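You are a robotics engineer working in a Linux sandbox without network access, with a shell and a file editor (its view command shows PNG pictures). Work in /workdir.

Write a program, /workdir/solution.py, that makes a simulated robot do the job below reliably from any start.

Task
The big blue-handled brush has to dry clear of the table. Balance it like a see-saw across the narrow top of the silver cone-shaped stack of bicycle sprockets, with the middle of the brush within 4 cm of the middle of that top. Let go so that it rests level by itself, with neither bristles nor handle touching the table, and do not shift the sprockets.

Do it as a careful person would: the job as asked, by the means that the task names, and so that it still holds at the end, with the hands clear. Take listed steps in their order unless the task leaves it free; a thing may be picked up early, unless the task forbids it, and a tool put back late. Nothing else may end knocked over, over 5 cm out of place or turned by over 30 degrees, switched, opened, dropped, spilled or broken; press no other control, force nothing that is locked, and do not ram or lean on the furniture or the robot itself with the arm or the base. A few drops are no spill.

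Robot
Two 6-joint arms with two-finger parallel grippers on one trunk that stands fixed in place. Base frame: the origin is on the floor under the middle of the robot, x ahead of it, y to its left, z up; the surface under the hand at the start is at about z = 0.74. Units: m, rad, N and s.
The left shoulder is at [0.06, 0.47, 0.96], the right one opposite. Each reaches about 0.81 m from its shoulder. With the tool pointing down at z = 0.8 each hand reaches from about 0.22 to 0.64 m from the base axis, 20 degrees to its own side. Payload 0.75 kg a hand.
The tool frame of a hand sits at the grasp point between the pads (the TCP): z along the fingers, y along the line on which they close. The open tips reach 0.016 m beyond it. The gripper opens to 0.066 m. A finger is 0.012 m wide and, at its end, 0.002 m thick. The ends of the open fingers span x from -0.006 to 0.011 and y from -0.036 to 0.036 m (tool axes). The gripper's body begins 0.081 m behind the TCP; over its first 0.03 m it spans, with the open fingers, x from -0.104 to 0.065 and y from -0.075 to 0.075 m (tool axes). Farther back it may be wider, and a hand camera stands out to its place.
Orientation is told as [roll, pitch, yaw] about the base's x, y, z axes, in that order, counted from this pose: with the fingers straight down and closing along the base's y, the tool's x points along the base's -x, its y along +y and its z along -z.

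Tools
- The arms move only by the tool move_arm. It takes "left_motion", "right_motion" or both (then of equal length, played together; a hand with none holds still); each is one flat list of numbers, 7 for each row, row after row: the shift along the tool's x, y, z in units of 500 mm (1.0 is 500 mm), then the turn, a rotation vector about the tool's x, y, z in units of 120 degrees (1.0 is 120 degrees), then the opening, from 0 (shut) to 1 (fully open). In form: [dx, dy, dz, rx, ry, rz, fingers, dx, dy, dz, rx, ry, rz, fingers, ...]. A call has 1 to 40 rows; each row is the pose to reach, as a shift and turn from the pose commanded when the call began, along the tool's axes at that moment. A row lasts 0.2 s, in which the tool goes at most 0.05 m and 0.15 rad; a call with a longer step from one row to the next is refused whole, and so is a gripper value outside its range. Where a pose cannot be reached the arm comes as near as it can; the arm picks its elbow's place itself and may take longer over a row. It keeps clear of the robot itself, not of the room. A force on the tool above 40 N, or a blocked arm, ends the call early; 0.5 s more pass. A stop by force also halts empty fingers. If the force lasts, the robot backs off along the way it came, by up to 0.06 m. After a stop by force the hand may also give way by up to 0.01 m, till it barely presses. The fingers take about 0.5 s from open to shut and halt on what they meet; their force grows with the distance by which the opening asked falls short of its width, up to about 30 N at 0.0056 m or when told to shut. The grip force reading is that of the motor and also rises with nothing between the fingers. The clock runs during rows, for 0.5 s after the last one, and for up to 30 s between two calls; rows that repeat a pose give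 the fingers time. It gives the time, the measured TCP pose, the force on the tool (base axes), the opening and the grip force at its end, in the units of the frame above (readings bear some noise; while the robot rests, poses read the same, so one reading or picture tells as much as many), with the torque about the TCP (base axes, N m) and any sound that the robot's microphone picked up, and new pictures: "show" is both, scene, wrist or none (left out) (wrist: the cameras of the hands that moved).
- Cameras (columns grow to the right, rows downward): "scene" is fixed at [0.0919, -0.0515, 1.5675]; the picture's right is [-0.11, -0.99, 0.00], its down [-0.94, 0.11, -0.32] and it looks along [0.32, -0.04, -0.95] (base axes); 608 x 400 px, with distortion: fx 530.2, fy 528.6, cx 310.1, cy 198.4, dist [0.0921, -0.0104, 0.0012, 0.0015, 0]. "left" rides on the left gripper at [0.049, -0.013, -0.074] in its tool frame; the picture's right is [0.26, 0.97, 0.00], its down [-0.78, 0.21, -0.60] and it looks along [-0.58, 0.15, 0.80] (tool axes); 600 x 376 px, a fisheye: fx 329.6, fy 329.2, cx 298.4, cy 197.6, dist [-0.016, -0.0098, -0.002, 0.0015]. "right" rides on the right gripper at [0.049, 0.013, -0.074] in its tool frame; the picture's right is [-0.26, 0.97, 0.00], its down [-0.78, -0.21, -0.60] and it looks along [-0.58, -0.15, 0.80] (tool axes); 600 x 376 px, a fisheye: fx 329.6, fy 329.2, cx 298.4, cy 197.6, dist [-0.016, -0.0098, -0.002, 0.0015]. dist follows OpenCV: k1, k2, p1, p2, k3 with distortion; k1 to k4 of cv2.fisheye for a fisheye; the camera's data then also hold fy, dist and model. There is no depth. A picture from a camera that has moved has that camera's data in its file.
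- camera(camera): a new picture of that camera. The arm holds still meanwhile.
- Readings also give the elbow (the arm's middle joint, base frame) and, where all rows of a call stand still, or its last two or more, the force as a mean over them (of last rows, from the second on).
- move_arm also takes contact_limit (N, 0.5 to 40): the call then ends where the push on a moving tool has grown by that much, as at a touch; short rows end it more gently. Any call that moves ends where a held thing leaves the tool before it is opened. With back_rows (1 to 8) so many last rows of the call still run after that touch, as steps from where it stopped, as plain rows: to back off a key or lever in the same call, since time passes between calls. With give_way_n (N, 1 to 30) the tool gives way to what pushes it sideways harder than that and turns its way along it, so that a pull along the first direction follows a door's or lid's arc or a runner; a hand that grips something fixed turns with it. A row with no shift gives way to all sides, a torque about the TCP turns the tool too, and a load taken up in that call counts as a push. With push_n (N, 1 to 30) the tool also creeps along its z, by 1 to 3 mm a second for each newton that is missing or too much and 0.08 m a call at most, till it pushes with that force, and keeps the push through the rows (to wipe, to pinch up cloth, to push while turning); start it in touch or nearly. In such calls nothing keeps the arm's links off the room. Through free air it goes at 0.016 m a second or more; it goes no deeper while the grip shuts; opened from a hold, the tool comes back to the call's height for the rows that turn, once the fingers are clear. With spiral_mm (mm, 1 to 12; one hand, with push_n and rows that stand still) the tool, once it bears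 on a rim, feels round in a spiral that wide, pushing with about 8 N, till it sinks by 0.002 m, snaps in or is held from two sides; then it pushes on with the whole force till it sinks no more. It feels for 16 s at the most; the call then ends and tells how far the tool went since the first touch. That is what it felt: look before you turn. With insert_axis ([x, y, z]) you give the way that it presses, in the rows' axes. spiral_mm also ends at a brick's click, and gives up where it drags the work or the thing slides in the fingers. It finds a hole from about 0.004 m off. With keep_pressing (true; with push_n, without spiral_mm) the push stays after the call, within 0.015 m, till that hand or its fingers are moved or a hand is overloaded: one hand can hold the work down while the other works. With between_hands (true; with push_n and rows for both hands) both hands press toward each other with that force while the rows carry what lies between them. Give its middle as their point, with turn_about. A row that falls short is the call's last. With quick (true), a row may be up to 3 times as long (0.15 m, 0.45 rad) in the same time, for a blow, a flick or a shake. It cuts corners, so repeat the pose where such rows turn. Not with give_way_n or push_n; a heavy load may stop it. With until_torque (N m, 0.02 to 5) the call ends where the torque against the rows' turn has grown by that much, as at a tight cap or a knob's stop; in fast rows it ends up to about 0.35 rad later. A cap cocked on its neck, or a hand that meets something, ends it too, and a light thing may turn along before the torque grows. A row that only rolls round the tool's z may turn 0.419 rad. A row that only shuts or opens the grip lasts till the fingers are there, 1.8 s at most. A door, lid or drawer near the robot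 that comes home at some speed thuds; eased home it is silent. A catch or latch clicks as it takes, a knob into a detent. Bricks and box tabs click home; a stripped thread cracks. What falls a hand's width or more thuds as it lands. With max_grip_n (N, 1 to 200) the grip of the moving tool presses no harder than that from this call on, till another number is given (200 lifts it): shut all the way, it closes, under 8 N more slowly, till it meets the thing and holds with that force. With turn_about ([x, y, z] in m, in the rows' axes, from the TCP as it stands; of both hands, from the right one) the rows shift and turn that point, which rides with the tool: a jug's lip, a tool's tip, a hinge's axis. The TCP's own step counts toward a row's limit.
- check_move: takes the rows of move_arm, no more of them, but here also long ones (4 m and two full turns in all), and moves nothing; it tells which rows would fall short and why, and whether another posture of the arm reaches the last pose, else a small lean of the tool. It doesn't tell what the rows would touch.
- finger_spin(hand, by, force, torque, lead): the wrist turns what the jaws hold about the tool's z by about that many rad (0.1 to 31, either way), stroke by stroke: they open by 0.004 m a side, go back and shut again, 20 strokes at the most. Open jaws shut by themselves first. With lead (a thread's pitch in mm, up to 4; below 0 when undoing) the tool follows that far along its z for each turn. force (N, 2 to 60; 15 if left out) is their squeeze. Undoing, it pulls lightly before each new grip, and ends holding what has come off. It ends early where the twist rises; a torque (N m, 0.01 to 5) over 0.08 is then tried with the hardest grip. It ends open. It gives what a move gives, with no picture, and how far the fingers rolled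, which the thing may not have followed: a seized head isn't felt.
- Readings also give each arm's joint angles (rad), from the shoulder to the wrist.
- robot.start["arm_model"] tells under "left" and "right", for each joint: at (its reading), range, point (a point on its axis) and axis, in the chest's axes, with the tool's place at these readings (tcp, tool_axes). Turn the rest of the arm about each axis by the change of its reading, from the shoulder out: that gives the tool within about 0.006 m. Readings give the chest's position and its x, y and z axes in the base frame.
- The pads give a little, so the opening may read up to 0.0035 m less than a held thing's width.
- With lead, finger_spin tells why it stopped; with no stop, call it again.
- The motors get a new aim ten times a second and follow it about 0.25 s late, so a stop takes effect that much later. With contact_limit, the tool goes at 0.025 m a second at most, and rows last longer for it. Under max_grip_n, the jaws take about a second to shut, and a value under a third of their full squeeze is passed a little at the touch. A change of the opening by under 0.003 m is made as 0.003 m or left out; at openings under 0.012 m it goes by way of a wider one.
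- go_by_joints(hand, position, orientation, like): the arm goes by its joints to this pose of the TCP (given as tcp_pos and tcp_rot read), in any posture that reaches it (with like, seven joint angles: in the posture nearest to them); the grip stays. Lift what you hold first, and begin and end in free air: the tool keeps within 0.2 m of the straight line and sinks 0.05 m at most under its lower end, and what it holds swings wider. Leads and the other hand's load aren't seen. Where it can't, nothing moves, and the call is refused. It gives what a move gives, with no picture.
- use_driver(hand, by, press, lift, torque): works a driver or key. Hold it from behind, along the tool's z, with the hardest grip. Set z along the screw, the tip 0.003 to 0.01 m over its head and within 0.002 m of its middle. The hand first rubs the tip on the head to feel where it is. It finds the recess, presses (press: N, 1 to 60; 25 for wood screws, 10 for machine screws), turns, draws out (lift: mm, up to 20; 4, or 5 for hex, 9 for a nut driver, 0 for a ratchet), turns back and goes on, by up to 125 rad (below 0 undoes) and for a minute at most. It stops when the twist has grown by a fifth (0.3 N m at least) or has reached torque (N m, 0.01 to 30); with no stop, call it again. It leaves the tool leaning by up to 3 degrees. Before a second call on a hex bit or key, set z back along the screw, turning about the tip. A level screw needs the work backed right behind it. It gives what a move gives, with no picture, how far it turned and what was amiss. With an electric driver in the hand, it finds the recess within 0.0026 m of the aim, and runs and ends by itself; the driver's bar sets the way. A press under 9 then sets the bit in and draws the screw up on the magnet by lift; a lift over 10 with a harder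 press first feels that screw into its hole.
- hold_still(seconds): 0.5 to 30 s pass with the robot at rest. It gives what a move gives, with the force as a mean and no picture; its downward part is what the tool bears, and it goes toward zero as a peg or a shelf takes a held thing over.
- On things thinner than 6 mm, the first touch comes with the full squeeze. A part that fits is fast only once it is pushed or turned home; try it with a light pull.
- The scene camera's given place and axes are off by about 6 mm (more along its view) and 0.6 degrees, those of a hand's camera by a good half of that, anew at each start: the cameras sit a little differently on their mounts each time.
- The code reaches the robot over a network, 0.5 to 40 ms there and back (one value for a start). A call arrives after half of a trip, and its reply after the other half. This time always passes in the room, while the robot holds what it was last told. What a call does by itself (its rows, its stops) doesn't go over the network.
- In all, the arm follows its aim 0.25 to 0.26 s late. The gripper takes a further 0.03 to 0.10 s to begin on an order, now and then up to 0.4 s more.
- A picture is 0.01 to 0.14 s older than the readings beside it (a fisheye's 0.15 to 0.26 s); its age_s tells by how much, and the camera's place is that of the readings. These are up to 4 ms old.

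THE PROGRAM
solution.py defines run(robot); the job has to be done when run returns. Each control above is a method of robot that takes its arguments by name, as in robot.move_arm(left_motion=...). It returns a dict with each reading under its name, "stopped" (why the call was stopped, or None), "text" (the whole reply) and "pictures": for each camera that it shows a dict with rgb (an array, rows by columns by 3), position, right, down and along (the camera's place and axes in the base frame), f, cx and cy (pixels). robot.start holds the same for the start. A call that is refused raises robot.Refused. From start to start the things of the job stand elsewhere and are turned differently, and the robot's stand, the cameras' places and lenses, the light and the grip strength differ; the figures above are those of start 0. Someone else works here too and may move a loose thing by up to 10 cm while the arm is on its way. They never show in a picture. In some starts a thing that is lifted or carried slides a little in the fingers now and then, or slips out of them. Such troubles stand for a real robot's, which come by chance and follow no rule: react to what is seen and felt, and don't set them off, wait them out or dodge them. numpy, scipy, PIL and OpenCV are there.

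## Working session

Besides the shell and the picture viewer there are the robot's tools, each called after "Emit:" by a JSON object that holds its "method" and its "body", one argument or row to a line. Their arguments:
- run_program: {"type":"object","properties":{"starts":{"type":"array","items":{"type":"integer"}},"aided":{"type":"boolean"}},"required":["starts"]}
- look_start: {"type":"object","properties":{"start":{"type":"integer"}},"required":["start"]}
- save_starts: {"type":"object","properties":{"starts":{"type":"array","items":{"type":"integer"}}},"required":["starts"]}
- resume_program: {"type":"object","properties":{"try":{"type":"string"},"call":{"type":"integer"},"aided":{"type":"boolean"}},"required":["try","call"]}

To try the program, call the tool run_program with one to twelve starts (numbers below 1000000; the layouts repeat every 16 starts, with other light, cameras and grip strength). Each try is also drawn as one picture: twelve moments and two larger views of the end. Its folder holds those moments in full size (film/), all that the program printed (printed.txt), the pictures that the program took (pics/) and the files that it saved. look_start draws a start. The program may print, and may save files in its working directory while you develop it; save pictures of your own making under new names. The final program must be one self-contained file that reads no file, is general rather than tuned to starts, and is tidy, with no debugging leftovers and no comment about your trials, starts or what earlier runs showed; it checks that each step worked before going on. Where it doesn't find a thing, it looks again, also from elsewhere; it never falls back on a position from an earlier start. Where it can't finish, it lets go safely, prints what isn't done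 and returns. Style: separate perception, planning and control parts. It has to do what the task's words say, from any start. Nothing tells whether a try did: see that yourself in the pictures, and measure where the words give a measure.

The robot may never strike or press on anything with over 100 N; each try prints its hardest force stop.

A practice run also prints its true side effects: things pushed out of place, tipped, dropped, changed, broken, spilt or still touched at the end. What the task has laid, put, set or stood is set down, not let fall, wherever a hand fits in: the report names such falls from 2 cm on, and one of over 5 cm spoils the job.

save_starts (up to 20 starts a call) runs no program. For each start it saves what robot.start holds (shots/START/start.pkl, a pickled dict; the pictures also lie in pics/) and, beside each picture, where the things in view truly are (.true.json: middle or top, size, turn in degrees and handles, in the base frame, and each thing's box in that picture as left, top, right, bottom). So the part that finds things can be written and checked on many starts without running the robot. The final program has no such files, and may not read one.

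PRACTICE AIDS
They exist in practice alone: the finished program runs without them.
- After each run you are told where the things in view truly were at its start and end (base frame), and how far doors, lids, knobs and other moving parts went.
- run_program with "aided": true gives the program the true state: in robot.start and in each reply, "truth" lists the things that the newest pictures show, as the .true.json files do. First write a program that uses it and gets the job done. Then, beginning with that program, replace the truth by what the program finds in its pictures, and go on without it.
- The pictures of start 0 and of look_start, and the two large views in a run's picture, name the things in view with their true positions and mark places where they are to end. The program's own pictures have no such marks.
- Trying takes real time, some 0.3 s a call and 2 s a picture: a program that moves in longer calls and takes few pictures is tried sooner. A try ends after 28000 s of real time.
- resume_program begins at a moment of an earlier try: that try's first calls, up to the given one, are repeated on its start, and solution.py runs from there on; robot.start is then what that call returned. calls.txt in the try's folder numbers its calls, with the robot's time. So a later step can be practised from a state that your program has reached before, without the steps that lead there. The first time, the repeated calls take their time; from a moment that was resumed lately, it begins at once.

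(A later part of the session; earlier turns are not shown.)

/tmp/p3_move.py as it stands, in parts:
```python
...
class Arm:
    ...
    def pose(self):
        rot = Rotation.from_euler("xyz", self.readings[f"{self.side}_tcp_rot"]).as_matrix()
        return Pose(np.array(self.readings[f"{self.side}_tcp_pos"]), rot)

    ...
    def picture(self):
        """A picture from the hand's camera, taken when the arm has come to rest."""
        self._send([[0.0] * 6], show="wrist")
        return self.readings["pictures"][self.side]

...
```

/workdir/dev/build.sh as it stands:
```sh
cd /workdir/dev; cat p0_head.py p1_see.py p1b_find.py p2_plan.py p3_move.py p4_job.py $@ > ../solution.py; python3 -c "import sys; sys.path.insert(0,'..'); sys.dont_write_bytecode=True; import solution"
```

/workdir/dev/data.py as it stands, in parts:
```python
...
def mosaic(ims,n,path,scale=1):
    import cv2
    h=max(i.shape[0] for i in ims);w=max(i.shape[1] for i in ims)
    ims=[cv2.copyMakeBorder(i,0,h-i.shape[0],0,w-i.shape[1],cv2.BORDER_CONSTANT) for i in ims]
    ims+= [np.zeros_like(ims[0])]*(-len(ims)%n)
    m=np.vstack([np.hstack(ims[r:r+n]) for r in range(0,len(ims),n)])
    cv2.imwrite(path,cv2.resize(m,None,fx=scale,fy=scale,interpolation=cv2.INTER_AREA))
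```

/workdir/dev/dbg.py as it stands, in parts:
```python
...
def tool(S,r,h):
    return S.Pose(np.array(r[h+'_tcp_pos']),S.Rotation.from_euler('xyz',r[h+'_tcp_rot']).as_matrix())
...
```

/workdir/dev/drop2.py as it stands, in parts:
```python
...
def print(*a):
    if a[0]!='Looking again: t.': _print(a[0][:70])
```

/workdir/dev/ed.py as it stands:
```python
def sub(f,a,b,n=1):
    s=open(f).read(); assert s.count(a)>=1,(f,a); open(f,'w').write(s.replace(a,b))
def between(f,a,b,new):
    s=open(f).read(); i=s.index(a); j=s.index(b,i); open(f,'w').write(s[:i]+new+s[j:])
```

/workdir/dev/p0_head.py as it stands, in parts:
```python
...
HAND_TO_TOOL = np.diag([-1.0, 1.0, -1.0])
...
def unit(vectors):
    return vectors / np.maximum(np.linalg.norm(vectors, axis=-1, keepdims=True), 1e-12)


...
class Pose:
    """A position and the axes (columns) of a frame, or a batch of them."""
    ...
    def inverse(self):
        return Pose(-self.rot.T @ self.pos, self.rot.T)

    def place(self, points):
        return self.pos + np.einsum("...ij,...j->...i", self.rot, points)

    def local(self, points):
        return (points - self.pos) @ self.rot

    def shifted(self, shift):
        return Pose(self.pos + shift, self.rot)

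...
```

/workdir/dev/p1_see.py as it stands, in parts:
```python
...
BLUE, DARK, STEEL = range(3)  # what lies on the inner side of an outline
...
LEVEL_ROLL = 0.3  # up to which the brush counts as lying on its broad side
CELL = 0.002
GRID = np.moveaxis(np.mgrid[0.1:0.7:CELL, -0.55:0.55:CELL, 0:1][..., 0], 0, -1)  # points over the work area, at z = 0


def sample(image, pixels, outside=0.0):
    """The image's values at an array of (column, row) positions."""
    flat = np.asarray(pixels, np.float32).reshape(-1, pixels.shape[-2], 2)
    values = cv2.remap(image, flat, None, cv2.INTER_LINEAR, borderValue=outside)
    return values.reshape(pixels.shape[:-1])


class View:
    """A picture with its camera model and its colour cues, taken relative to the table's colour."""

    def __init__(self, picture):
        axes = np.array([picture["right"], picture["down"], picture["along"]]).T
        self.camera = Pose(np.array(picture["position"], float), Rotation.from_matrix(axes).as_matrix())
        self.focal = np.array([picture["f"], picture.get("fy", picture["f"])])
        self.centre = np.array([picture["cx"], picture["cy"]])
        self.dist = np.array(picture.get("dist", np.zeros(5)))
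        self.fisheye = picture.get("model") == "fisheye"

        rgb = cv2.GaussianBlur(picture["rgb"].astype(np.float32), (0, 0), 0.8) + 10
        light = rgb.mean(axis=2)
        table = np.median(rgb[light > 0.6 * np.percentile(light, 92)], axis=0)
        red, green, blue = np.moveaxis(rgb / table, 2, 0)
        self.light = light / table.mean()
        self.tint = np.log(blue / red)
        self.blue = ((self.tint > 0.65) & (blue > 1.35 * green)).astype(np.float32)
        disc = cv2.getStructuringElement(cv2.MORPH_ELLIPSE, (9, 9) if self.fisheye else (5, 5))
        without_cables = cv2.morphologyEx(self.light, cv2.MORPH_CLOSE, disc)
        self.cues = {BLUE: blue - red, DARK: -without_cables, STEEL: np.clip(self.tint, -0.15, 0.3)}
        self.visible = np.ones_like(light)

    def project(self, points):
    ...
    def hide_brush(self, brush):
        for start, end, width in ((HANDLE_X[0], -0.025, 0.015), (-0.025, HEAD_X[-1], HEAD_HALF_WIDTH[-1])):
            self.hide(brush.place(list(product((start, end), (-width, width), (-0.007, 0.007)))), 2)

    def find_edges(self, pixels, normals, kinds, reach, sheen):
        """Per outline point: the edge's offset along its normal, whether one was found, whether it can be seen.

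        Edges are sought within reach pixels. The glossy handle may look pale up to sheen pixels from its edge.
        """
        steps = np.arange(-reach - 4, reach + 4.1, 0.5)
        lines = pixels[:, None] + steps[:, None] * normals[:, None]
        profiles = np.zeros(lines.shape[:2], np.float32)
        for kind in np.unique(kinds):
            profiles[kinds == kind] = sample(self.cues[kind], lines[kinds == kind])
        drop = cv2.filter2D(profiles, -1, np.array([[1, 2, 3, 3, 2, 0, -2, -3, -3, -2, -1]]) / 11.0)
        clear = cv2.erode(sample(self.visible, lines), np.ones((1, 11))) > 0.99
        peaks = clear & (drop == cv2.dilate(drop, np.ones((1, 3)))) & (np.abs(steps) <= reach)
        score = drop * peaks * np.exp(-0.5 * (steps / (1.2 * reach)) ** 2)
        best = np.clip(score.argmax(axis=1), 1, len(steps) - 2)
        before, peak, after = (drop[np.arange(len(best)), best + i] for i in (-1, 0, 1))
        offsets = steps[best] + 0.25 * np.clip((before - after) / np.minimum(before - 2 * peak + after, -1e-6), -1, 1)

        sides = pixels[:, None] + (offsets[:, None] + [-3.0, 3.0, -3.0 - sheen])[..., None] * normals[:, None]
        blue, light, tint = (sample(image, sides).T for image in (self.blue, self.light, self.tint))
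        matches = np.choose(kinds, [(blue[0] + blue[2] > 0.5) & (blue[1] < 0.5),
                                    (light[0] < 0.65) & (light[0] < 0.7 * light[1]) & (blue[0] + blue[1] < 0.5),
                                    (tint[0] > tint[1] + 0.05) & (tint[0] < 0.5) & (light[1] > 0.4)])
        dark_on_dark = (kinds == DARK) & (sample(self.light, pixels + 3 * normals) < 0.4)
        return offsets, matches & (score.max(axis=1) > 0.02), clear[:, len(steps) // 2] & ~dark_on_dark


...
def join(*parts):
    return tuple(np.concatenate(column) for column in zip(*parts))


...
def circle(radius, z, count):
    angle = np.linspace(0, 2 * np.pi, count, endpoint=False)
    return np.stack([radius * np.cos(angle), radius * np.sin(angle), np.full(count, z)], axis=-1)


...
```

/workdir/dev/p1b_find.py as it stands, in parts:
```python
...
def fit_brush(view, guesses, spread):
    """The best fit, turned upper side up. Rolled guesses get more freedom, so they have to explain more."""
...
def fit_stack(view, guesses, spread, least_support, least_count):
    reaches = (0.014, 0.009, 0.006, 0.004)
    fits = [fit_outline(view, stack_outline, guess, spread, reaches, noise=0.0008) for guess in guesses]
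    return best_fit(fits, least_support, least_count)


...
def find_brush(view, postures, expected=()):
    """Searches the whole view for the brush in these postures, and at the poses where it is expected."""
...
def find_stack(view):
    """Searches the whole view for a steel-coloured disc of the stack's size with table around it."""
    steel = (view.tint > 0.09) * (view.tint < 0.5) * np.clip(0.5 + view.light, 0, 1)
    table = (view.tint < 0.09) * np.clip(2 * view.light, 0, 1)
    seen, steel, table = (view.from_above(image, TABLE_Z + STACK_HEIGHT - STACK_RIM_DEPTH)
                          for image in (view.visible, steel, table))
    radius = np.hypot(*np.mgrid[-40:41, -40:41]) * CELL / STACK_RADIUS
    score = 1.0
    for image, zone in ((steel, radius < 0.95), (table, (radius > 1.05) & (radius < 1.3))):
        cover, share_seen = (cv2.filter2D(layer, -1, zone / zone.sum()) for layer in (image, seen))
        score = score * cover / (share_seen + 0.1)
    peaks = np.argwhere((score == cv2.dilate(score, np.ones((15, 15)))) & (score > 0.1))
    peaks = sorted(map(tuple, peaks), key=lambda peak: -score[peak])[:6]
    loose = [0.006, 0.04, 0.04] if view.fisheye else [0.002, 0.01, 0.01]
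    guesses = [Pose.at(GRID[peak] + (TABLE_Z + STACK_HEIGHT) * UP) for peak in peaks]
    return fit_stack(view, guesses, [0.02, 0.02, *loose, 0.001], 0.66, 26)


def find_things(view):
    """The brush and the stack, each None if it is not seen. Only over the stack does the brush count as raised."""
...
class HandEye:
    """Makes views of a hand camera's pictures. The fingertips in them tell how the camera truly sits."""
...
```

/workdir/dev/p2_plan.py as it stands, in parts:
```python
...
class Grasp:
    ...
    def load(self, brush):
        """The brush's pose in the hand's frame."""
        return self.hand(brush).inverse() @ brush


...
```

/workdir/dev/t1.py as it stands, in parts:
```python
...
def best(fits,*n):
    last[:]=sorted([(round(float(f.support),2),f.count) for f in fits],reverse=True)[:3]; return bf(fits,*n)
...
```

```bash
cd /workdir/dev; python3 rep.py 1 026_start132 | sed -n '12,70p' | cut -c1-135
```

```text
 13 inspect                brush ok 0.99 163 p -3 r 0 hand@[-52.9  -4.1 100.3] err [-5.2 10.2  6.4] true z 0.748 p -0 t 0
 13 inspect                stack NO 0.12  11 rel [-133.7 -118.4   14. ] z 0.775 true [-222.6  331.3   26. ]
 GRASP right (0.027, 1, 0.26, 0.0) [-2.9 -0.5 -1.8] 64
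 16 _pk/pick/_line_up      brush ok 0.98  95 p -2 r -0 hand@[21.   7.7 23.8] err [-6.5  0.8  4.3] true z 0.748 p -0 t 0
 18 _pk/pick/_line_up      brush ok 0.98  85 p -2 r -0 hand@[27.5 -0.2 21. ] err [-6.3  0.3  4.7] true z 0.748 p -0 t 0
 20 _pk/pick/_line_up      brush ok 0.97  93 p -1 r -0 hand@[25.2 -0.4 -7.3] err [-5.3 -1.6  3.9] true z 0.748 p -0 t 0
 22 _pk/pick/_check_load   brush ok 0.98  87 p -2 r -0 hand@[25.2  0.1 -7.5] err [-5.3 -1.   4. ] true z 0.748 p -0 t 0
23 STOP move_arm:advance/_pk/pick/travel/_mv/move stopped in row 5 (right hand): the held thing left the tool; the commanded pose is no
 28 survey                 brush ok 0.99 166 p 0 r -0 err [-2.1  3.2  1.9] true z 0.748 p -0 t 0
 28 survey                 brush ok 0.99 166 p -0 r 0 err [-12.3  14.7  31.8] true z 0.748 p -0 t 0
 28 survey                 stack ok 1.00 120 rel [-190.4  334.6   -6.4] z 0.775 true [-206.  339.   26.]
 30 inspect                brush ok 0.99 164 p -3 r 0 hand@[-53.7  -3.4  99.6] err [-5.4 10.2  6.8] true z 0.748 p -0 t 0
 30 inspect                stack NO 0.12  11 rel [-140.2 -115.3   13.6] z 0.775 true [-206.  339.   26.]
 GRASP right (0.027, 1, -0.26, 0.0) [-2.9 -0.5 -1.8] 64
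 34 _pk/pick/_line_up      brush ok 0.99 100 p -2 r 1 hand@[18.5 -0.1 18.9] err [1.4 4.9 8.2] true z 0.748 p -0 t 0
 37 _pk/pick/_line_up      brush ok 0.92  85 p -2 r 1 hand@[27.2  2.2 -5.9] err [2.  3.1 7.6] true z 0.748 p -0 t 0
 39 _pk/pick/_check_load   brush ok 0.98  87 p -2 r 1 hand@[27.5 -0.1 -5.6] err [1.6 2.9 7.7] true z 0.748 p -0 t 0
 42 _pk/pick/_check_load   brush ok 0.97  87 p -3 r 2 hand@[27.7 -0.3 -5.8] err [1.2 4.  8.5] true z 0.806 p -0 t 0
 44 lay/_check_load        brush ok 0.99  89 p 1 r -1 hand@[26.6  0.1 -5.3] err [0.9 0.  7.8] true z 0.803 p 4 t 4
 44 lay/_check_load        stack ok 0.96  44 rel [-23.8 131.8 -34.2] z 0.774 true [-27.2 133.2 -27. ]
 55 survey                 brush ok 0.95 160 p 0 r 0 err [0.3 3.1 2. ] true z 0.748 p -0 t 0
 55 survey                 brush ok 0.92 149 p -17 r -0 err [-7.1  2.5 29.5] true z 0.748 p -0 t 0
 55 survey                 stack ok 1.00 120 rel [ -6.5 138.9  -4.9] z 0.775 true [-21.3 131.5  26. ]
 57 inspect                brush ok 0.96 162 p -2 r -1 hand@[-53.   -6.1  91.5] err [-1.7 10.9  7.3] true z 0.748 p -0 t 0
 57 inspect                stack ok 0.86  42 rel [-19.2 128.2  22.9] z 0.777 true [-21.3 131.5  26. ]
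 59 locate_stack           stack ok 0.97  90 rel [-25.3 130.5  22.1] z 0.776 true [-21.3 131.5  26. ]
 GRASP left (0.027, 1, 0.26, 0.0) [-1.2  1.  -2.6] 63
 64 _pk/pick/_line_up      brush ok 0.94  89 p -1 r -1 hand@[23.1 -4.7 26.1] err [2.5 8.7 4.3] true z 0.748 p -0 t 0
 67 _pk/pick/_line_up      brush ok 0.93  82 p -1 r -1 hand@[26.1  0.5 21.2] err [2.8 8.6 4.3] true z 0.748 p -0 t 0
 69 _pk/pick/_line_up      brush ok 0.97  96 p -1 r -1 hand@[25.  -0.9 -5.3] err [2.5 7.2 3.5] true z 0.748 p -0 t 0
 71 _pk/pick/_check_load   brush ok 0.97  91 p -1 r -1 hand@[25.  -0.2 -6.2] err [2.5 6.9 3.6] true z 0.748 p -0 t 0
 74 _pk/pick/_check_load   brush ok 0.97  92 p -1 r -1 hand@[25.2 -0.6 -6.6] err [2.6 7.8 3.6] true z 0.809 p -0 t 1
 77 balance/_check_load    brush ok 0.96  85 p -0 r 0 hand@[24.8 -0.8 -6.2] err [0.7 7.5 3. ] true z 0.801 p 3 t 2
 77 balance/_check_load    stack ok 0.82  14 rel [  3.3   1.4 -27.4] z 0.777 true [  2.5   1.6 -27.1]
 79 balance/_check_load    brush ok 0.95  87 p 1 r 0 hand@[24.1 -0.8 -6. ] err [0.8 7.1 2.1] true z 0.789 p 4 t 2
 79 balance/_check_load    stack ok 0.91  20 rel [  5.4   0.8 -14.1] z 0.777 true [  4.7  -0.8 -15.3]
 86 inspect                brush ok 0.99 164 p 1 r -0 hand@[-54.1   0.5 106.1] err [-5.2  7.7  5.1] true z 0.782 p 4 t 2
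 86 inspect                stack ok 0.96  52 rel [  7.4  -2.2 -10.6] z 0.777 true [ 5.5 -3.  -8.4]
 88 survey                 brush ok 0.86 115 p 9 r 25 err [  5.    2.5 -14.7] true z 0.782 p 4 t 2
 88 survey                 brush ok 0.88 151 p 0 r 0 err [-1.2  1.2 -0.1] true z 0.782 p 4 t 2
 88 survey                 stack ok 1.00  52 rel [ 7.1 -2.9 -7.6] z 0.774 true [ 5.5 -3.  -8.4]
```

```bash
cd /workdir/runs/025_start132; ls; cat pics/048_left.json | tr -d ' \n' | cut -c1-700; echo; sed -n 38,44p calls.txt | cut -c1-200; python3 - <<'EOF'
import cv2,numpy as np,glob
for f in ['pics/000_left.png','pics/036_left.png','pics/048_left.png','pics/067_left.png','../026_start132/pics/000_left.png']:
    im=cv2.imread(f)[...,::-1]; print(f,(im.min(2)>=250).mean().round(2),np.percentile(im.mean(2),[50,92]))
im=cv2.imread('pics/048_left.png')[...,::-1]
for y in (200,230,260,290): print(y,[tuple(int(v) for v in im[y,x]) for x in range(226,330,12)])
cv2.imwrite('/workdir/pics/m.png',np.hstack([cv2.imread('pics/048_left.png'),cv2.imread('pics/083_left.png')]))
# how often are cameras overexposed?
out=[]
for r in sorted(glob.glob('/workdir/runs/0[12]*')):
    for c in('left','right','scene'):
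        fs=sorted(glob.glob(f'{r}/pics/*_{c}.png'))[1:6]
        if fs: out.append((round(float(np.mean([(cv2.imread(f).max(2)>=253).mean() for f in fs])),2),r[-12:],c))
out.sort(reverse=True); print(len(out),out[:22])
EOF
```

```text
calls.txt
film
film.png
pics
printed.txt
solution.py
{"position":[0.3153,0.0542,0.8236],"right":[0.9755,0.2126,-0.0562],"down":[0.1818,-0.6356,0.7503],"along":[0.1239,-0.7421,-0.6587],"f":329.6,"cx":298.4,"cy":197.6,"fy":329.2,"dist":[-0.016,-0.0098,-0.002,0.0015],"model":"fisheye","age_s":0.205}

38 56.9 s move_arm
39 58.0 s move_arm
40 58.7 s move_arm
41 60.7 s move_arm
42 64.8 s move_arm
43 64.8 s camera
44 69.7 s move_arm
pics/000_left.png 0.15 [225.66666667 254.33333333]
pics/036_left.png 0.21 [143. 255.]
pics/048_left.png 0.17 [136.33333333 254.66666667]
pics/067_left.png 0.08 [126. 253.]
../026_start132/pics/000_left.png 0.15 [225.66666667 254.33333333]
200 [(236, 219, 193), (131, 155, 203), (195, 223, 254), (146, 173, 228), (95, 125, 191), (93, 123, 189), (132, 151, 191), (184, 191, 201), (180, 186, 191)]
230 [(255, 255, 250), (246, 234, 213), (221, 247, 255), (171, 200, 248), (101, 129, 190), (103, 127, 187), (104, 129, 186), (110, 134, 190), (135, 152, 197)]
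260 [(254, 243, 221), (195, 183, 169), (176, 206, 250), (177, 208, 255), (125, 159, 232), (162, 182, 231), (198, 182, 159), (216, 195, 167), (235, 214, 180)]
290 [(255, 255, 255), (254, 255, 254), (199, 230, 255), (130, 157, 222), (142, 164, 220), (245, 234, 218), (255, 252, 236), (255, 255, 250), (255, 255, 255)]
208 [(0.34, '025_start132', 'left'), (0.31, '026_start132', 'left'), (0.19, '018_start115', 'left'), (0.18, '025_start136', 'left'), (0.18, '018_start115', 'scene'), (0.18, '/012_start14', 'left'), (0.16, '018_start116', 'right'), (0.13, 's/012_start1', 'left'), (0.13, '025_start136', 'right'), (0.12, '022_start211', 'scene'), (0.12, '017_start104', 'right'), (0.1, '022_start211', 'left'), (0.09, '022_start206', 'right'), (0.09, '021_start120', 'right'), (0.08, '021_start125', 'left'), (0.08, '021_start122', 'left'), (0.08, '017_start102', 'right'), (0.08, '/020_start11', 'right'), (0.07, '018_start113', 'right'), (0.06, '022_start206', 'left'), (0.04, 's/020_start1', 'left'), (0.04, 's/012_start6', 'left')]
```

View /workdir/pics/m.png

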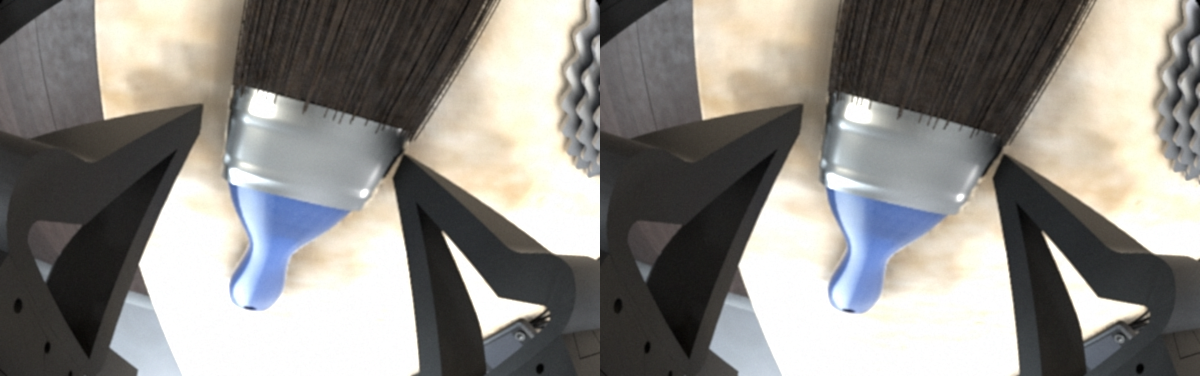

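```bash
cd /workdir/dev; nproc; cat > b0.py <<'EOF'
# collects pictures with the fits that were accepted in them
import sys,pickle,glob,json; from dbg import *; from data import *
S=load(); D=[]; rng=np.random.default_rng(0)
for f in sorted(glob.glob('/workdir/runs/01[78]*/log.pkl')+glob.glob('/workdir/runs/02[1236]*/log.pkl')):
    L=pickle.load(open(f,'rb')); eyes={s:S.HandEye() for s in('left','right')}; items=[]; call=0
    for j,(n,k,r) in enumerate(L):
        if not n.startswith('note') and j: call+=1
        if 'left_tcp_pos' in r: last=r
        for c,p in (r.get('pictures') or {}).items():
            if j==0: continue
            it=dict(run=f.split('/')[-2],call=call,cam=c,p=p,tag=n.split(':')[1],brush=None,stack=None)
            if c!='scene':
                it['hand']=tool(S,last,c); it['w']=last[c+'_gripper_width']
                if len(items)<12: eyes[c].view(p,it['hand'],it['w'])
                it['off']=eyes[c].offset; it['hand']=(it['hand'].pos,it['hand'].rot)
            items.append(it)
        if n in('note:fit_brush','note:fit_stack') and k['ok'] and items: items[-1][n[9:]]=k['fit']
    kinds={}
    for it in items:
        t=it['tag']; kind='scene' if it['cam']=='scene' else 'inspect' if 'inspect' in t else 'locate' if 'locate_stack' in t else 'line' if '_line_up' in t else 'hover' if 'balance/_check' in t else 'load' if '_check_load' in t else None
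        if kind and (it['stack'] if kind in('locate','hover') else it['brush']): it['kind']=kind; kinds.setdefault(kind,[]).append(it)
    for kind,v in kinds.items(): D+=[v[i] for i in (sorted({0,len(v)-1}) if kind in('scene','inspect') else rng.permutation(len(v))[:2])]
pickle.dump(D,open('/workdir/dev/bench.pkl','wb')); import collections; print(collections.Counter(d['kind'] for d in D))
EOF
python3 b0.py
cat > b1.py <<'EOF'
import sys,pickle,collections,multiprocessing as mp; from dbg import *; from data import *
cv2.setNumThreads(1); S=load(); D=pickle.load(open('/workdir/dev/bench.pkl','rb'))
def expose(p,level):
    if not level: return p
    rgb=p['rgb'].astype(float); l=rgb.mean(2); t=np.median(rgb[l>0.6*np.percentile(l,92)],axis=0)
    return {**p,'rgb':np.clip(rgb*level*255/t.max(),0,255).astype(np.uint8)}
def view(it,level):
    p=expose(it['p'],level)
    if it['cam']=='scene': return S.View(p)
    e=S.HandEye(); e.offset=it['off']; e.count=999; return e.view(p,S.Pose(*it['hand']),it['w'])
def one(a):
    i,level=a; it=D[i]; rng=np.random.default_rng(i); v=view(it,level); k=it['kind']
    B=it['brush'] and S.Pose(*it['brush'][:2]); T=it['stack'] and S.Pose(*it['stack'][:2]); b=s=None; out={}
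    if k=='scene': b,s=S.find_things(v)
    if k=='inspect':
        b=S.find_brush(v,S.FLAT+S.PROPPED+S.ROLLED,[B.shifted(rng.normal(size=3)*0.007)]); v.hide_brush(B); s=S.find_stack(v)
    if k=='locate': s=S.find_stack(v); B=None
    if k in('line','load','hover'): b=S.fit_brush(v,[B.shifted(rng.normal(size=3)*0.003)],[0.008,0.008,0.006,0.03,0.04,0.06])
    if k=='hover': v.hide_brush(B); s=S.fit_stack(v,[T.shifted(rng.normal(size=3)*0.002)],[0.004,0.004,0.003,0.02,0.02,0.001],0.5,8)
    if k in('line','load'): T=None
    if k=='inspect' and T and np.linalg.norm((T.pos-B.pos)[:2])>0.04: T=None
    if B: out['b']=np.linalg.norm((b.pos-B.pos)[:2]) if b else -1
    if T: out['s']=np.linalg.norm((s.pos-T.pos)[:2]) if s else -1
    return out
if __name__=='__main__':
  with mp.Pool() as P:
    for level in map(float,sys.argv[1:]):
        R=collections.defaultdict(list)
        for it,o in zip(D,P.map(one,[(i,level) for i in range(len(D))],8)):
            for w,e in o.items(): R[it['kind']+'.'+w].append(e)
        print(level,' | '.join(f"{k} {(np.array(e)<0).sum()}+{(np.array(e)>(0.022 if k=='scene.b' else 0.006)).sum()}/{len(e)}" for k,e in sorted(R.items())),flush=True)
EOF
export OMP_NUM_THREADS=1 OPENBLAS_NUM_THREADS=1; time python3 b1.py 0 0.4 1.1 1.3 1.5
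```

```text
2
Counter({'scene': 76, 'inspect': 76, 'line': 76, 'load': 76, 'hover': 71, 'locate': 28})
0.0 hover.b 0+0/71 | hover.s 1+0/71 | inspect.b 0+0/76 | inspect.s 0+0/38 | line.b 0+0/76 | load.b 1+0/76 | locate.s 0+0/28 | scene.b 0+0/76 | scene.s 0+0/76
0.4 hover.b 0+0/71 | hover.s 1+0/71 | inspect.b 0+0/76 | inspect.s 0+0/38 | line.b 0+0/76 | load.b 1+0/76 | locate.s 0+0/28 | scene.b 2+0/76 | scene.s 2+0/76
1.1 hover.b 0+0/71 | hover.s 2+0/71 | inspect.b 0+0/76 | inspect.s 4+0/38 | line.b 0+0/76 | load.b 0+0/76 | locate.s 2+0/28 | scene.b 3+0/76 | scene.s 10+0/76
1.3 hover.b 3+0/71 | hover.s 10+0/71 | inspect.b 0+0/76 | inspect.s 37+0/38 | line.b 1+0/76 | load.b 1+0/76 | locate.s 27+0/28 | scene.b 7+0/76 | scene.s 74+0/76
1.5 hover.b 6+1/71 | hover.s 45+0/71 | inspect.b 0+0/76 | inspect.s 37+0/38 | line.b 1+0/76 | load.b 2+0/76 | locate.s 28+0/28 | scene.b 16+0/76 | scene.s 76+0/76
real	2m20.212s
user	4m1.530s
sys	0m32.450s
```

```bash
cd /workdir/dev; export OMP_NUM_THREADS=1 OPENBLAS_NUM_THREADS=1; mkdir -p old4; cp p*.py old4/
cat > b2.py <<'EOF'
# the real overexposed pictures of an unlogged run
import sys,json; from dbg import *; from data import *
S=load(); np.set_printoptions(precision=3,suppress=True); best=S.best_fit; last=[]
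def bf(fits,*a):
    f=max(fits,key=lambda f:f.count*f.support**3,default=None); last.append(f and f'{f.support:.2f}/{f.count:.0f}'); return best(fits,*a)
S.best_fit=bf; eye=S.HandEye()
A=S.Rotation.from_matrix(np.array([[.26,.97,0],[-.78,.21,-.6],[-.58,.15,.8]]).T).as_matrix()
mount=S.Pose(S.HAND_TO_TOOL@[.049,-.013,-.074],S.HAND_TO_TOOL@A); B=None; out=[]
for n in (36,39,43,46,48,54,57,63,65,67,74,77,81,83,89,92,96,98,101,103,107,111,113,121):
    f=f'/workdir/runs/025_start132/pics/{n:03d}_left'; p=json.load(open(f+'.json')); p['rgb']=cv2.imread(f+'.png')[...,::-1].copy()
    hand=S.View(p).camera@mount.inverse(); held=n in(103,107,111,113); v=eye.view(p,hand,0.05 if held else 0.066); last.clear()
    if n in(39,57,77,92): T=S.find_stack(v) or None; out.append(f'{n} S {last[-1]}'); continue
    if n in(36,54,74,89,121):
        B=S.find_brush(v,S.FLAT+S.PROPPED+S.ROLLED); v.hide_brush(B); S.find_stack(v); out.append(f'{n} B {last[0]} S {last[1]}'); continue
    if n>103: B=hand@load_
    B=S.fit_brush(v,[B],[0.008,0.008,0.006,0.03,0.04,0.06]) or B; load_=hand.inverse()@B; out.append(f'{n} B {last[0]}')
    if n>110: v.hide_brush(B); S.fit_stack(v,[T],[0.004,0.004,0.003,0.02,0.02,0.001],0.5,8); out[-1]+=f' S {last[1]}'
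print(' | '.join(out))
EOF
python3 b2.py; python3 - <<'EOF'
from ed import *
f='p1_see.py'
sub(f,'''class View:
''','''def relative_colours(rgb):
    """The picture's colours as multiples of the table's.

    Where the table is overexposed, its red and green give out before its blue does. They are made up again from that.
    """
    rgb = cv2.GaussianBlur(rgb.astype(np.float32), (0, 0), 0.8) + 10
    light, blown = rgb.mean(axis=2), rgb[..., 0] > 260
    bright = light > 0.6 * np.percentile(light, 92)
    if blown[bright].mean() < 0.3:
        return rgb / np.median(rgb[bright], axis=0)
    warmth = np.where(bright & ~blown, rgb[..., 0] / rgb[..., 2], 0)
    rgb /= np.median(rgb[warmth >= np.median(warmth[warmth > 0])], axis=0)
    return np.where(blown[..., None], np.maximum(rgb, rgb[..., 2:]), rgb)


class View:
''')
between(f,'''        rgb = cv2.GaussianBlur(picture["rgb"]''','''        self.tint =''','''        red, green, blue = np.moveaxis(relative_colours(picture["rgb"]), 2, 0)
        self.light = (red + green + blue) / 3
''')
EOF
python3 b2.py; python3 b1.py 0 1.0 1.1 1.2 1.3
```

```text
36 B 0.91/148 S 0.62/56 | 39 S 0.40/21 | 43 B 0.81/105 | 46 B 0.85/111 | 48 B 0.32/42 | 54 B 0.94/154 S 0.78/74 | 57 S 0.34/27 | 63 B 0.81/108 | 65 B 0.84/108 | 67 B 0.50/65 | 74 B 0.98/158 S 0.94/89 | 77 S 0.98/90 | 81 B 0.76/99 | 83 B 0.45/58 | 89 B 0.90/148 S 0.62/60 | 92 S 0.96/95 | 96 B 0.93/126 | 98 B 0.92/120 | 101 B 0.85/107 | 103 B 0.79/101 | 107 B 0.83/107 | 111 B 0.77/98 S 0.87/13 | 113 B 0.76/96 S 0.88/14 | 121 B 0.90/147 S 0.88/46Traceback (most recent call last):
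  File "/workdir/dev/b2.py", line 11, in <module>
    hand=S.View(p).camera@mount.inverse(); held=n in(103,107,111,113); v=eye.view(p,hand,0.05 if held else 0.066); last.clear()
         ~~~~~~^^^
  File "sol", line 171, in __init__
NameError: name 'light' is not defined. Did you mean: 'self.light'?
multiprocessing.pool.RemoteTraceback: 
"""
Traceback (most recent call last):
  File "/workdir/dev/b1.py", line 12, in one
    i,level=a; it=D[i]; rng=np.random.default_rng(i); v=view(it,level); k=it['kind']
                                                        ~~~~^^^^^^^^^^
  File "/workdir/dev/b1.py", line 10, in view
    e=S.HandEye(); e.offset=it['off']; e.count=999; return e.view(p,S.Pose(*it['hand']),it['w'])
                                                           ~~~~~~^^^^^^^^^^^^^^^^^^^^^^^^^^^^^^^
  File "sol", line 424, in view
  File "sol", line 171, in __init__
NameError: name 'light' is not defined. Did you mean: 'self.light'?
"""

The above exception was the direct cause of the following exception:

Traceback (most recent call last):
  File "/workdir/dev/b1.py", line 29, in <module>
    for it,o in zip(D,P.map(one,[(i,level) for i in range(len(D))],8)):
                      ~~~~~^^^^^^^^^^^^^^^^^^^^^^^^^^^^^^^^^^^^^^^^^^
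NameError: name 'light' is not defined
```

```bash
cd /workdir/dev; export OMP_NUM_THREADS=1 OPENBLAS_NUM_THREADS=1; sed -i 's/self.visible = np.ones_like(light)/self.visible = np.ones_like(self.light)/' p1_see.py; python3 b2.py; python3 b1.py 0 1.0 1.1 1.2 1.3
```

```text
36 B 0.98/160 S 0.70/64 | 39 S 0.74/70 | 43 B 0.84/110 | 46 B 0.87/114 | 48 B 0.53/70 | 54 B 0.98/159 S 0.71/72 | 57 S 0.78/75 | 63 B 0.84/113 | 65 B 0.86/110 | 67 B 0.64/83 | 74 B 0.98/157 S 0.77/77 | 77 S 0.80/74 | 81 B 0.82/107 | 83 B 0.59/77 | 89 B 0.98/160 S 0.70/69 | 92 S 0.87/85 | 96 B 0.93/127 | 98 B 0.91/121 | 101 B 0.88/111 | 103 B 0.85/110 | 107 B 0.87/112 | 111 B 0.87/113 S 0.69/11 | 113 B 0.86/111 S 0.65/11 | 121 B 0.97/159 S 1.00/52
0.0 hover.b 0+0/71 | hover.s 2+0/71 | inspect.b 0+0/76 | inspect.s 0+0/38 | line.b 0+0/76 | load.b 1+0/76 | locate.s 0+0/28 | scene.b 0+0/76 | scene.s 0+0/76
1.0 hover.b 0+0/71 | hover.s 12+0/71 | inspect.b 0+0/76 | inspect.s 8+1/38 | line.b 0+0/76 | load.b 0+0/76 | locate.s 5+0/28 | scene.b 0+0/76 | scene.s 25+2/76
1.1 hover.b 0+0/71 | hover.s 17+0/71 | inspect.b 0+0/76 | inspect.s 12+0/38 | line.b 0+0/76 | load.b 0+0/76 | locate.s 16+0/28 | scene.b 0+0/76 | scene.s 34+2/76
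1.2 hover.b 0+0/71 | hover.s 21+0/71 | inspect.b 0+0/76 | inspect.s 14+1/38 | line.b 0+0/76 | load.b 0+0/76 | locate.s 17+0/28 | scene.b 0+0/76 | scene.s 41+1/76
1.3 hover.b 0+1/71 | hover.s 29+0/71 | inspect.b 0+0/76 | inspect.s 17+1/38 | line.b 0+0/76 | load.b 0+0/76 | locate.s 22+0/28 | scene.b 0+0/76 | scene.s 50+0/76
```

```bash
cd /workdir/dev; cp old4/p1_see.py p1_see.py; cat > b3.py <<'EOF'
from b1 import *; import json
ims=[]; P=[]
for n in (39,57): f=f'/workdir/runs/025_start132/pics/{n:03d}_left'; p=json.load(open(f+'.json')); p['rgb']=cv2.imread(f+'.png')[...,::-1].copy(); P.append(p)
L=[d for d in D if d['kind']=='locate']; C=[d for d in D if d['kind']=='scene']
P+=[expose(d['p'],1.25) for d in (L[3],L[15],C[8],C[40])]
for p in P:
    v=S.View(p); ims+=[p['rgb'][...,::-1].copy(),cv2.applyColorMap(np.clip((v.tint+0.3)*255/0.8,0,255).astype(np.uint8),cv2.COLORMAP_JET)]
mosaic(ims,4,'/workdir/pics/m.png',0.55)
EOF
python3 b3.py
```

```text
(no output)
```

View /workdir/pics/m.png

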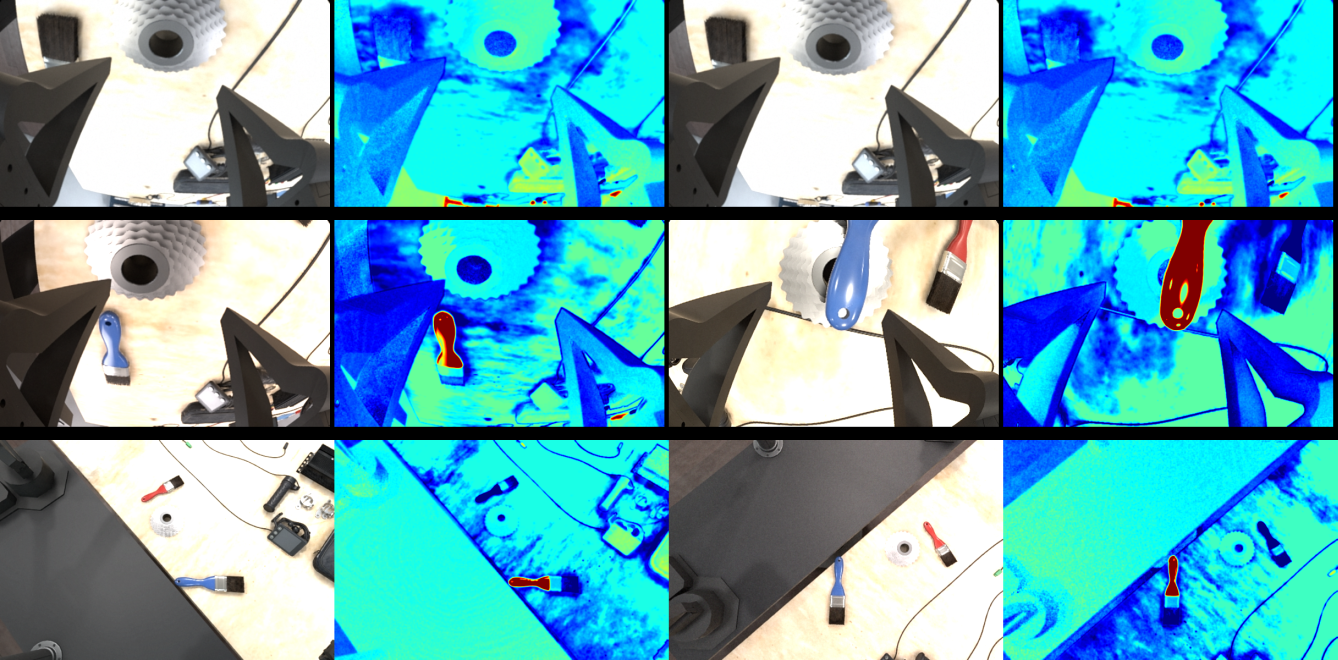

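```bash
cd /workdir/dev; export OMP_NUM_THREADS=1 OPENBLAS_NUM_THREADS=1; python3 - <<'EOF'
from ed import *
f='p1_see.py'
between(f,'''        light = rgb.mean(axis=2)''','''        disc =''','''        light, blown = rgb.mean(axis=2), rgb[..., 0] > 260
        bright = light > 0.6 * np.percentile(light, 92)
        overexposure = blown[bright].mean()
        warmth = np.log(rgb[..., 0] / rgb[..., 2])
        table = np.median(rgb[bright], axis=0)
        true_warmth = np.quantile(warmth[bright & ~blown], 0.5 + Q * overexposure)
        lost = true_warmth - np.log(table[0] / table[2])
        red, green, blue = np.moveaxis(rgb / (table * np.exp(lost * np.array([0, -0.4, -1]))), 2, 0)
        self.light = light / table.mean()
        self.blown = blown.astype(np.float32)
        self.tint = np.log(blue / red)
        self.tint = np.where(blown & (self.tint > 0), self.tint * (1 - K * overexposure), self.tint).astype(np.float32)
        self.overexposure = overexposure
        self.blue = ((self.tint > 0.65) & (blue > 1.35 * green)).astype(np.float32)
''')
sub(f,'''CELL = 0.002
''','''CELL = 0.002
import os; Q,K,W=(float(os.environ.get(k,d)) for k,d in(('Q',0.2),('K',0.7),('W',1)))
''')
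sub(f,'''        dark_on_dark = (kinds == DARK) & (sample(self.light, pixels + 3 * normals) < 0.4)
''','''        dark_on_dark = (kinds == DARK) & (sample(self.light, pixels + 3 * normals) < 0.4)
        dark_on_dark |= (kinds == STEEL) & (sample(self.blown, lines[:, len(steps) // 2 - 8:len(steps) // 2 + 9]).mean(axis=1) > 0.8) & (W > 0)
''')
sub(f,'BLUE: blue - red,','BLUE: (blue - red).astype(np.float32),')
f='p1b_find.py'
between(f,'''    steel = (view.tint > 0.09)''','''    seen, steel''','''    steel = (view.tint > 0.09) * (view.tint < 0.5) * np.clip(0.5 + view.light, 0, 1)
    steel = np.where(view.blown, 1 - view.overexposure, steel).astype(np.float32)
    table = np.maximum((view.tint < 0.09) * np.clip(2 * view.light, 0, 1), view.blown)
''')
EOF
sed -i 's/for it,o in zip(D,P.map(one,\[(i,level) for i in range(len(D))\],8)):/I=[i for i,d in enumerate(D) if d["kind"] not in ("line","load") or "ALL" in __import__("os").environ]\n        for it,o in zip([D[i] for i in I],P.map(one,[(i,level) for i in I],8)):/' b1.py
python3 b2.py; python3 b1.py 0 1.0 1.1 1.2 1.3
```

```text
36 B 0.98/160 S 0.90/61 | 39 S 0.98/81 | 43 B 0.85/110 | 46 B 0.85/112 | 48 B 0.49/64 | 54 B 0.97/159 S 0.83/69 | 57 S 0.98/81 | 63 B 0.83/111 | 65 B 0.84/108 | 67 B 0.59/76 | 74 B 0.98/160 S 0.91/86 | 77 S 0.99/79 | 81 B 0.82/107 | 83 B 0.52/67 | 89 B 0.98/160 S 0.92/68 | 92 S 0.97/90 | 96 B 0.93/126 | 98 B 0.92/120 | 101 B 0.87/109 | 103 B 0.84/109 | 107 B 0.84/108 | 111 B 0.87/111 S 0.85/11 | 113 B 0.86/109 S 0.79/11 | 121 B 0.96/157 S 1.00/53
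0.0 hover.b 0+0/71 | hover.s 1+0/71 | inspect.b 0+0/76 | inspect.s 0+0/38 | locate.s 2+0/28 | scene.b 0+0/76 | scene.s 0+0/76
1.0 hover.b 0+0/71 | hover.s 1+0/71 | inspect.b 0+0/76 | inspect.s 1+0/38 | locate.s 1+0/28 | scene.b 0+0/76 | scene.s 2+0/76
1.1 hover.b 0+0/71 | hover.s 0+0/71 | inspect.b 0+0/76 | inspect.s 1+2/38 | locate.s 2+0/28 | scene.b 0+0/76 | scene.s 11+0/76
1.2 hover.b 2+0/71 | hover.s 0+0/71 | inspect.b 0+0/76 | inspect.s 8+0/38 | locate.s 8+0/28 | scene.b 0+0/76 | scene.s 19+1/76
1.3 hover.b 2+0/71 | hover.s 1+0/71 | inspect.b 0+0/76 | inspect.s 17+0/38 | locate.s 19+0/28 | scene.b 2+0/76 | scene.s 27+0/76
```

```bash
cd /workdir/dev; export OMP_NUM_THREADS=1 OPENBLAS_NUM_THREADS=1; cat > b4.py <<'EOF'
from b1 import *; import json
np.set_printoptions(precision=3,suppress=True)
ims=[]
def show(v,p,outline,pose,reach,txt=''):
    im=p['rgb'][...,::-1].copy(); pts,out,k=outline(pose.local(v.camera.pos)); px=v.project(pose.place(pts)); n=S.unit(v.project(pose.place(pts+1e-4*out))-px)
    sc=v.focal[0]/np.linalg.norm(pose.pos-v.camera.pos); o,f,iv=v.find_edges(px,n,k,max(3,round(reach*sc)),0.002*sc)
    for u,oo,nn,a,b in zip(px,o,n,f,iv):
        if np.abs(u).max()<2000: cv2.circle(im,tuple(int(x) for x in u+oo*nn*a),2,(0,200,0) if a else (0,0,255) if b else (255,0,255),-1)
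    cv2.putText(im,txt,(5,25),0,0.8,(0,200,255),2); ims.append(im)
best=S.best_fit; last=[]
def bf(fits,*a): last.append(fits); return best(fits,*a)
S.best_fit=bf
A=S.Rotation.from_matrix(np.array([[.26,.97,0],[-.78,.21,-.6],[-.58,.15,.8]]).T).as_matrix()
mount=S.Pose(S.HAND_TO_TOOL@[.049,-.013,-.074],S.HAND_TO_TOOL@A); eye=S.HandEye()
for n in (36,46,48,54,65,67):
    f=f'/workdir/runs/025_start132/pics/{n:03d}_left'; p=json.load(open(f+'.json')); p['rgb']=cv2.imread(f+'.png')[...,::-1].copy()
    v=eye.view(p,S.View(p).camera@mount.inverse(),0.066)
    B=S.find_brush(v,S.FLAT) if n in(36,54) else S.fit_brush(v,[B],[0.008,0.008,0.006,0.03,0.04,0.06]) or B
    if n in(48,67): show(v,p,S.brush_outline,last[-1][0].pose,0.003,f'{n} {last[-1][0].support:.2f}')
for level in (0,1.2):
  for d in [d for d in D if d['kind']=='locate']:
    v=view(d,level); T=S.Pose(*d['stack'][:2])
    if not S.find_stack(v) and len(ims)<9:
        near=[f for f in last[-1] if np.linalg.norm(f.pose.pos-T.pos)<0.01]
        show(v,expose(d['p'],level),S.stack_outline,T,0.004,f'{level} '+' '.join(f'{f.support:.2f}/{f.count}' for f in near))
mosaic(ims,3,'/workdir/pics/m.png',0.8)
EOF
python3 b4.py
```

```text
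(no output)
```

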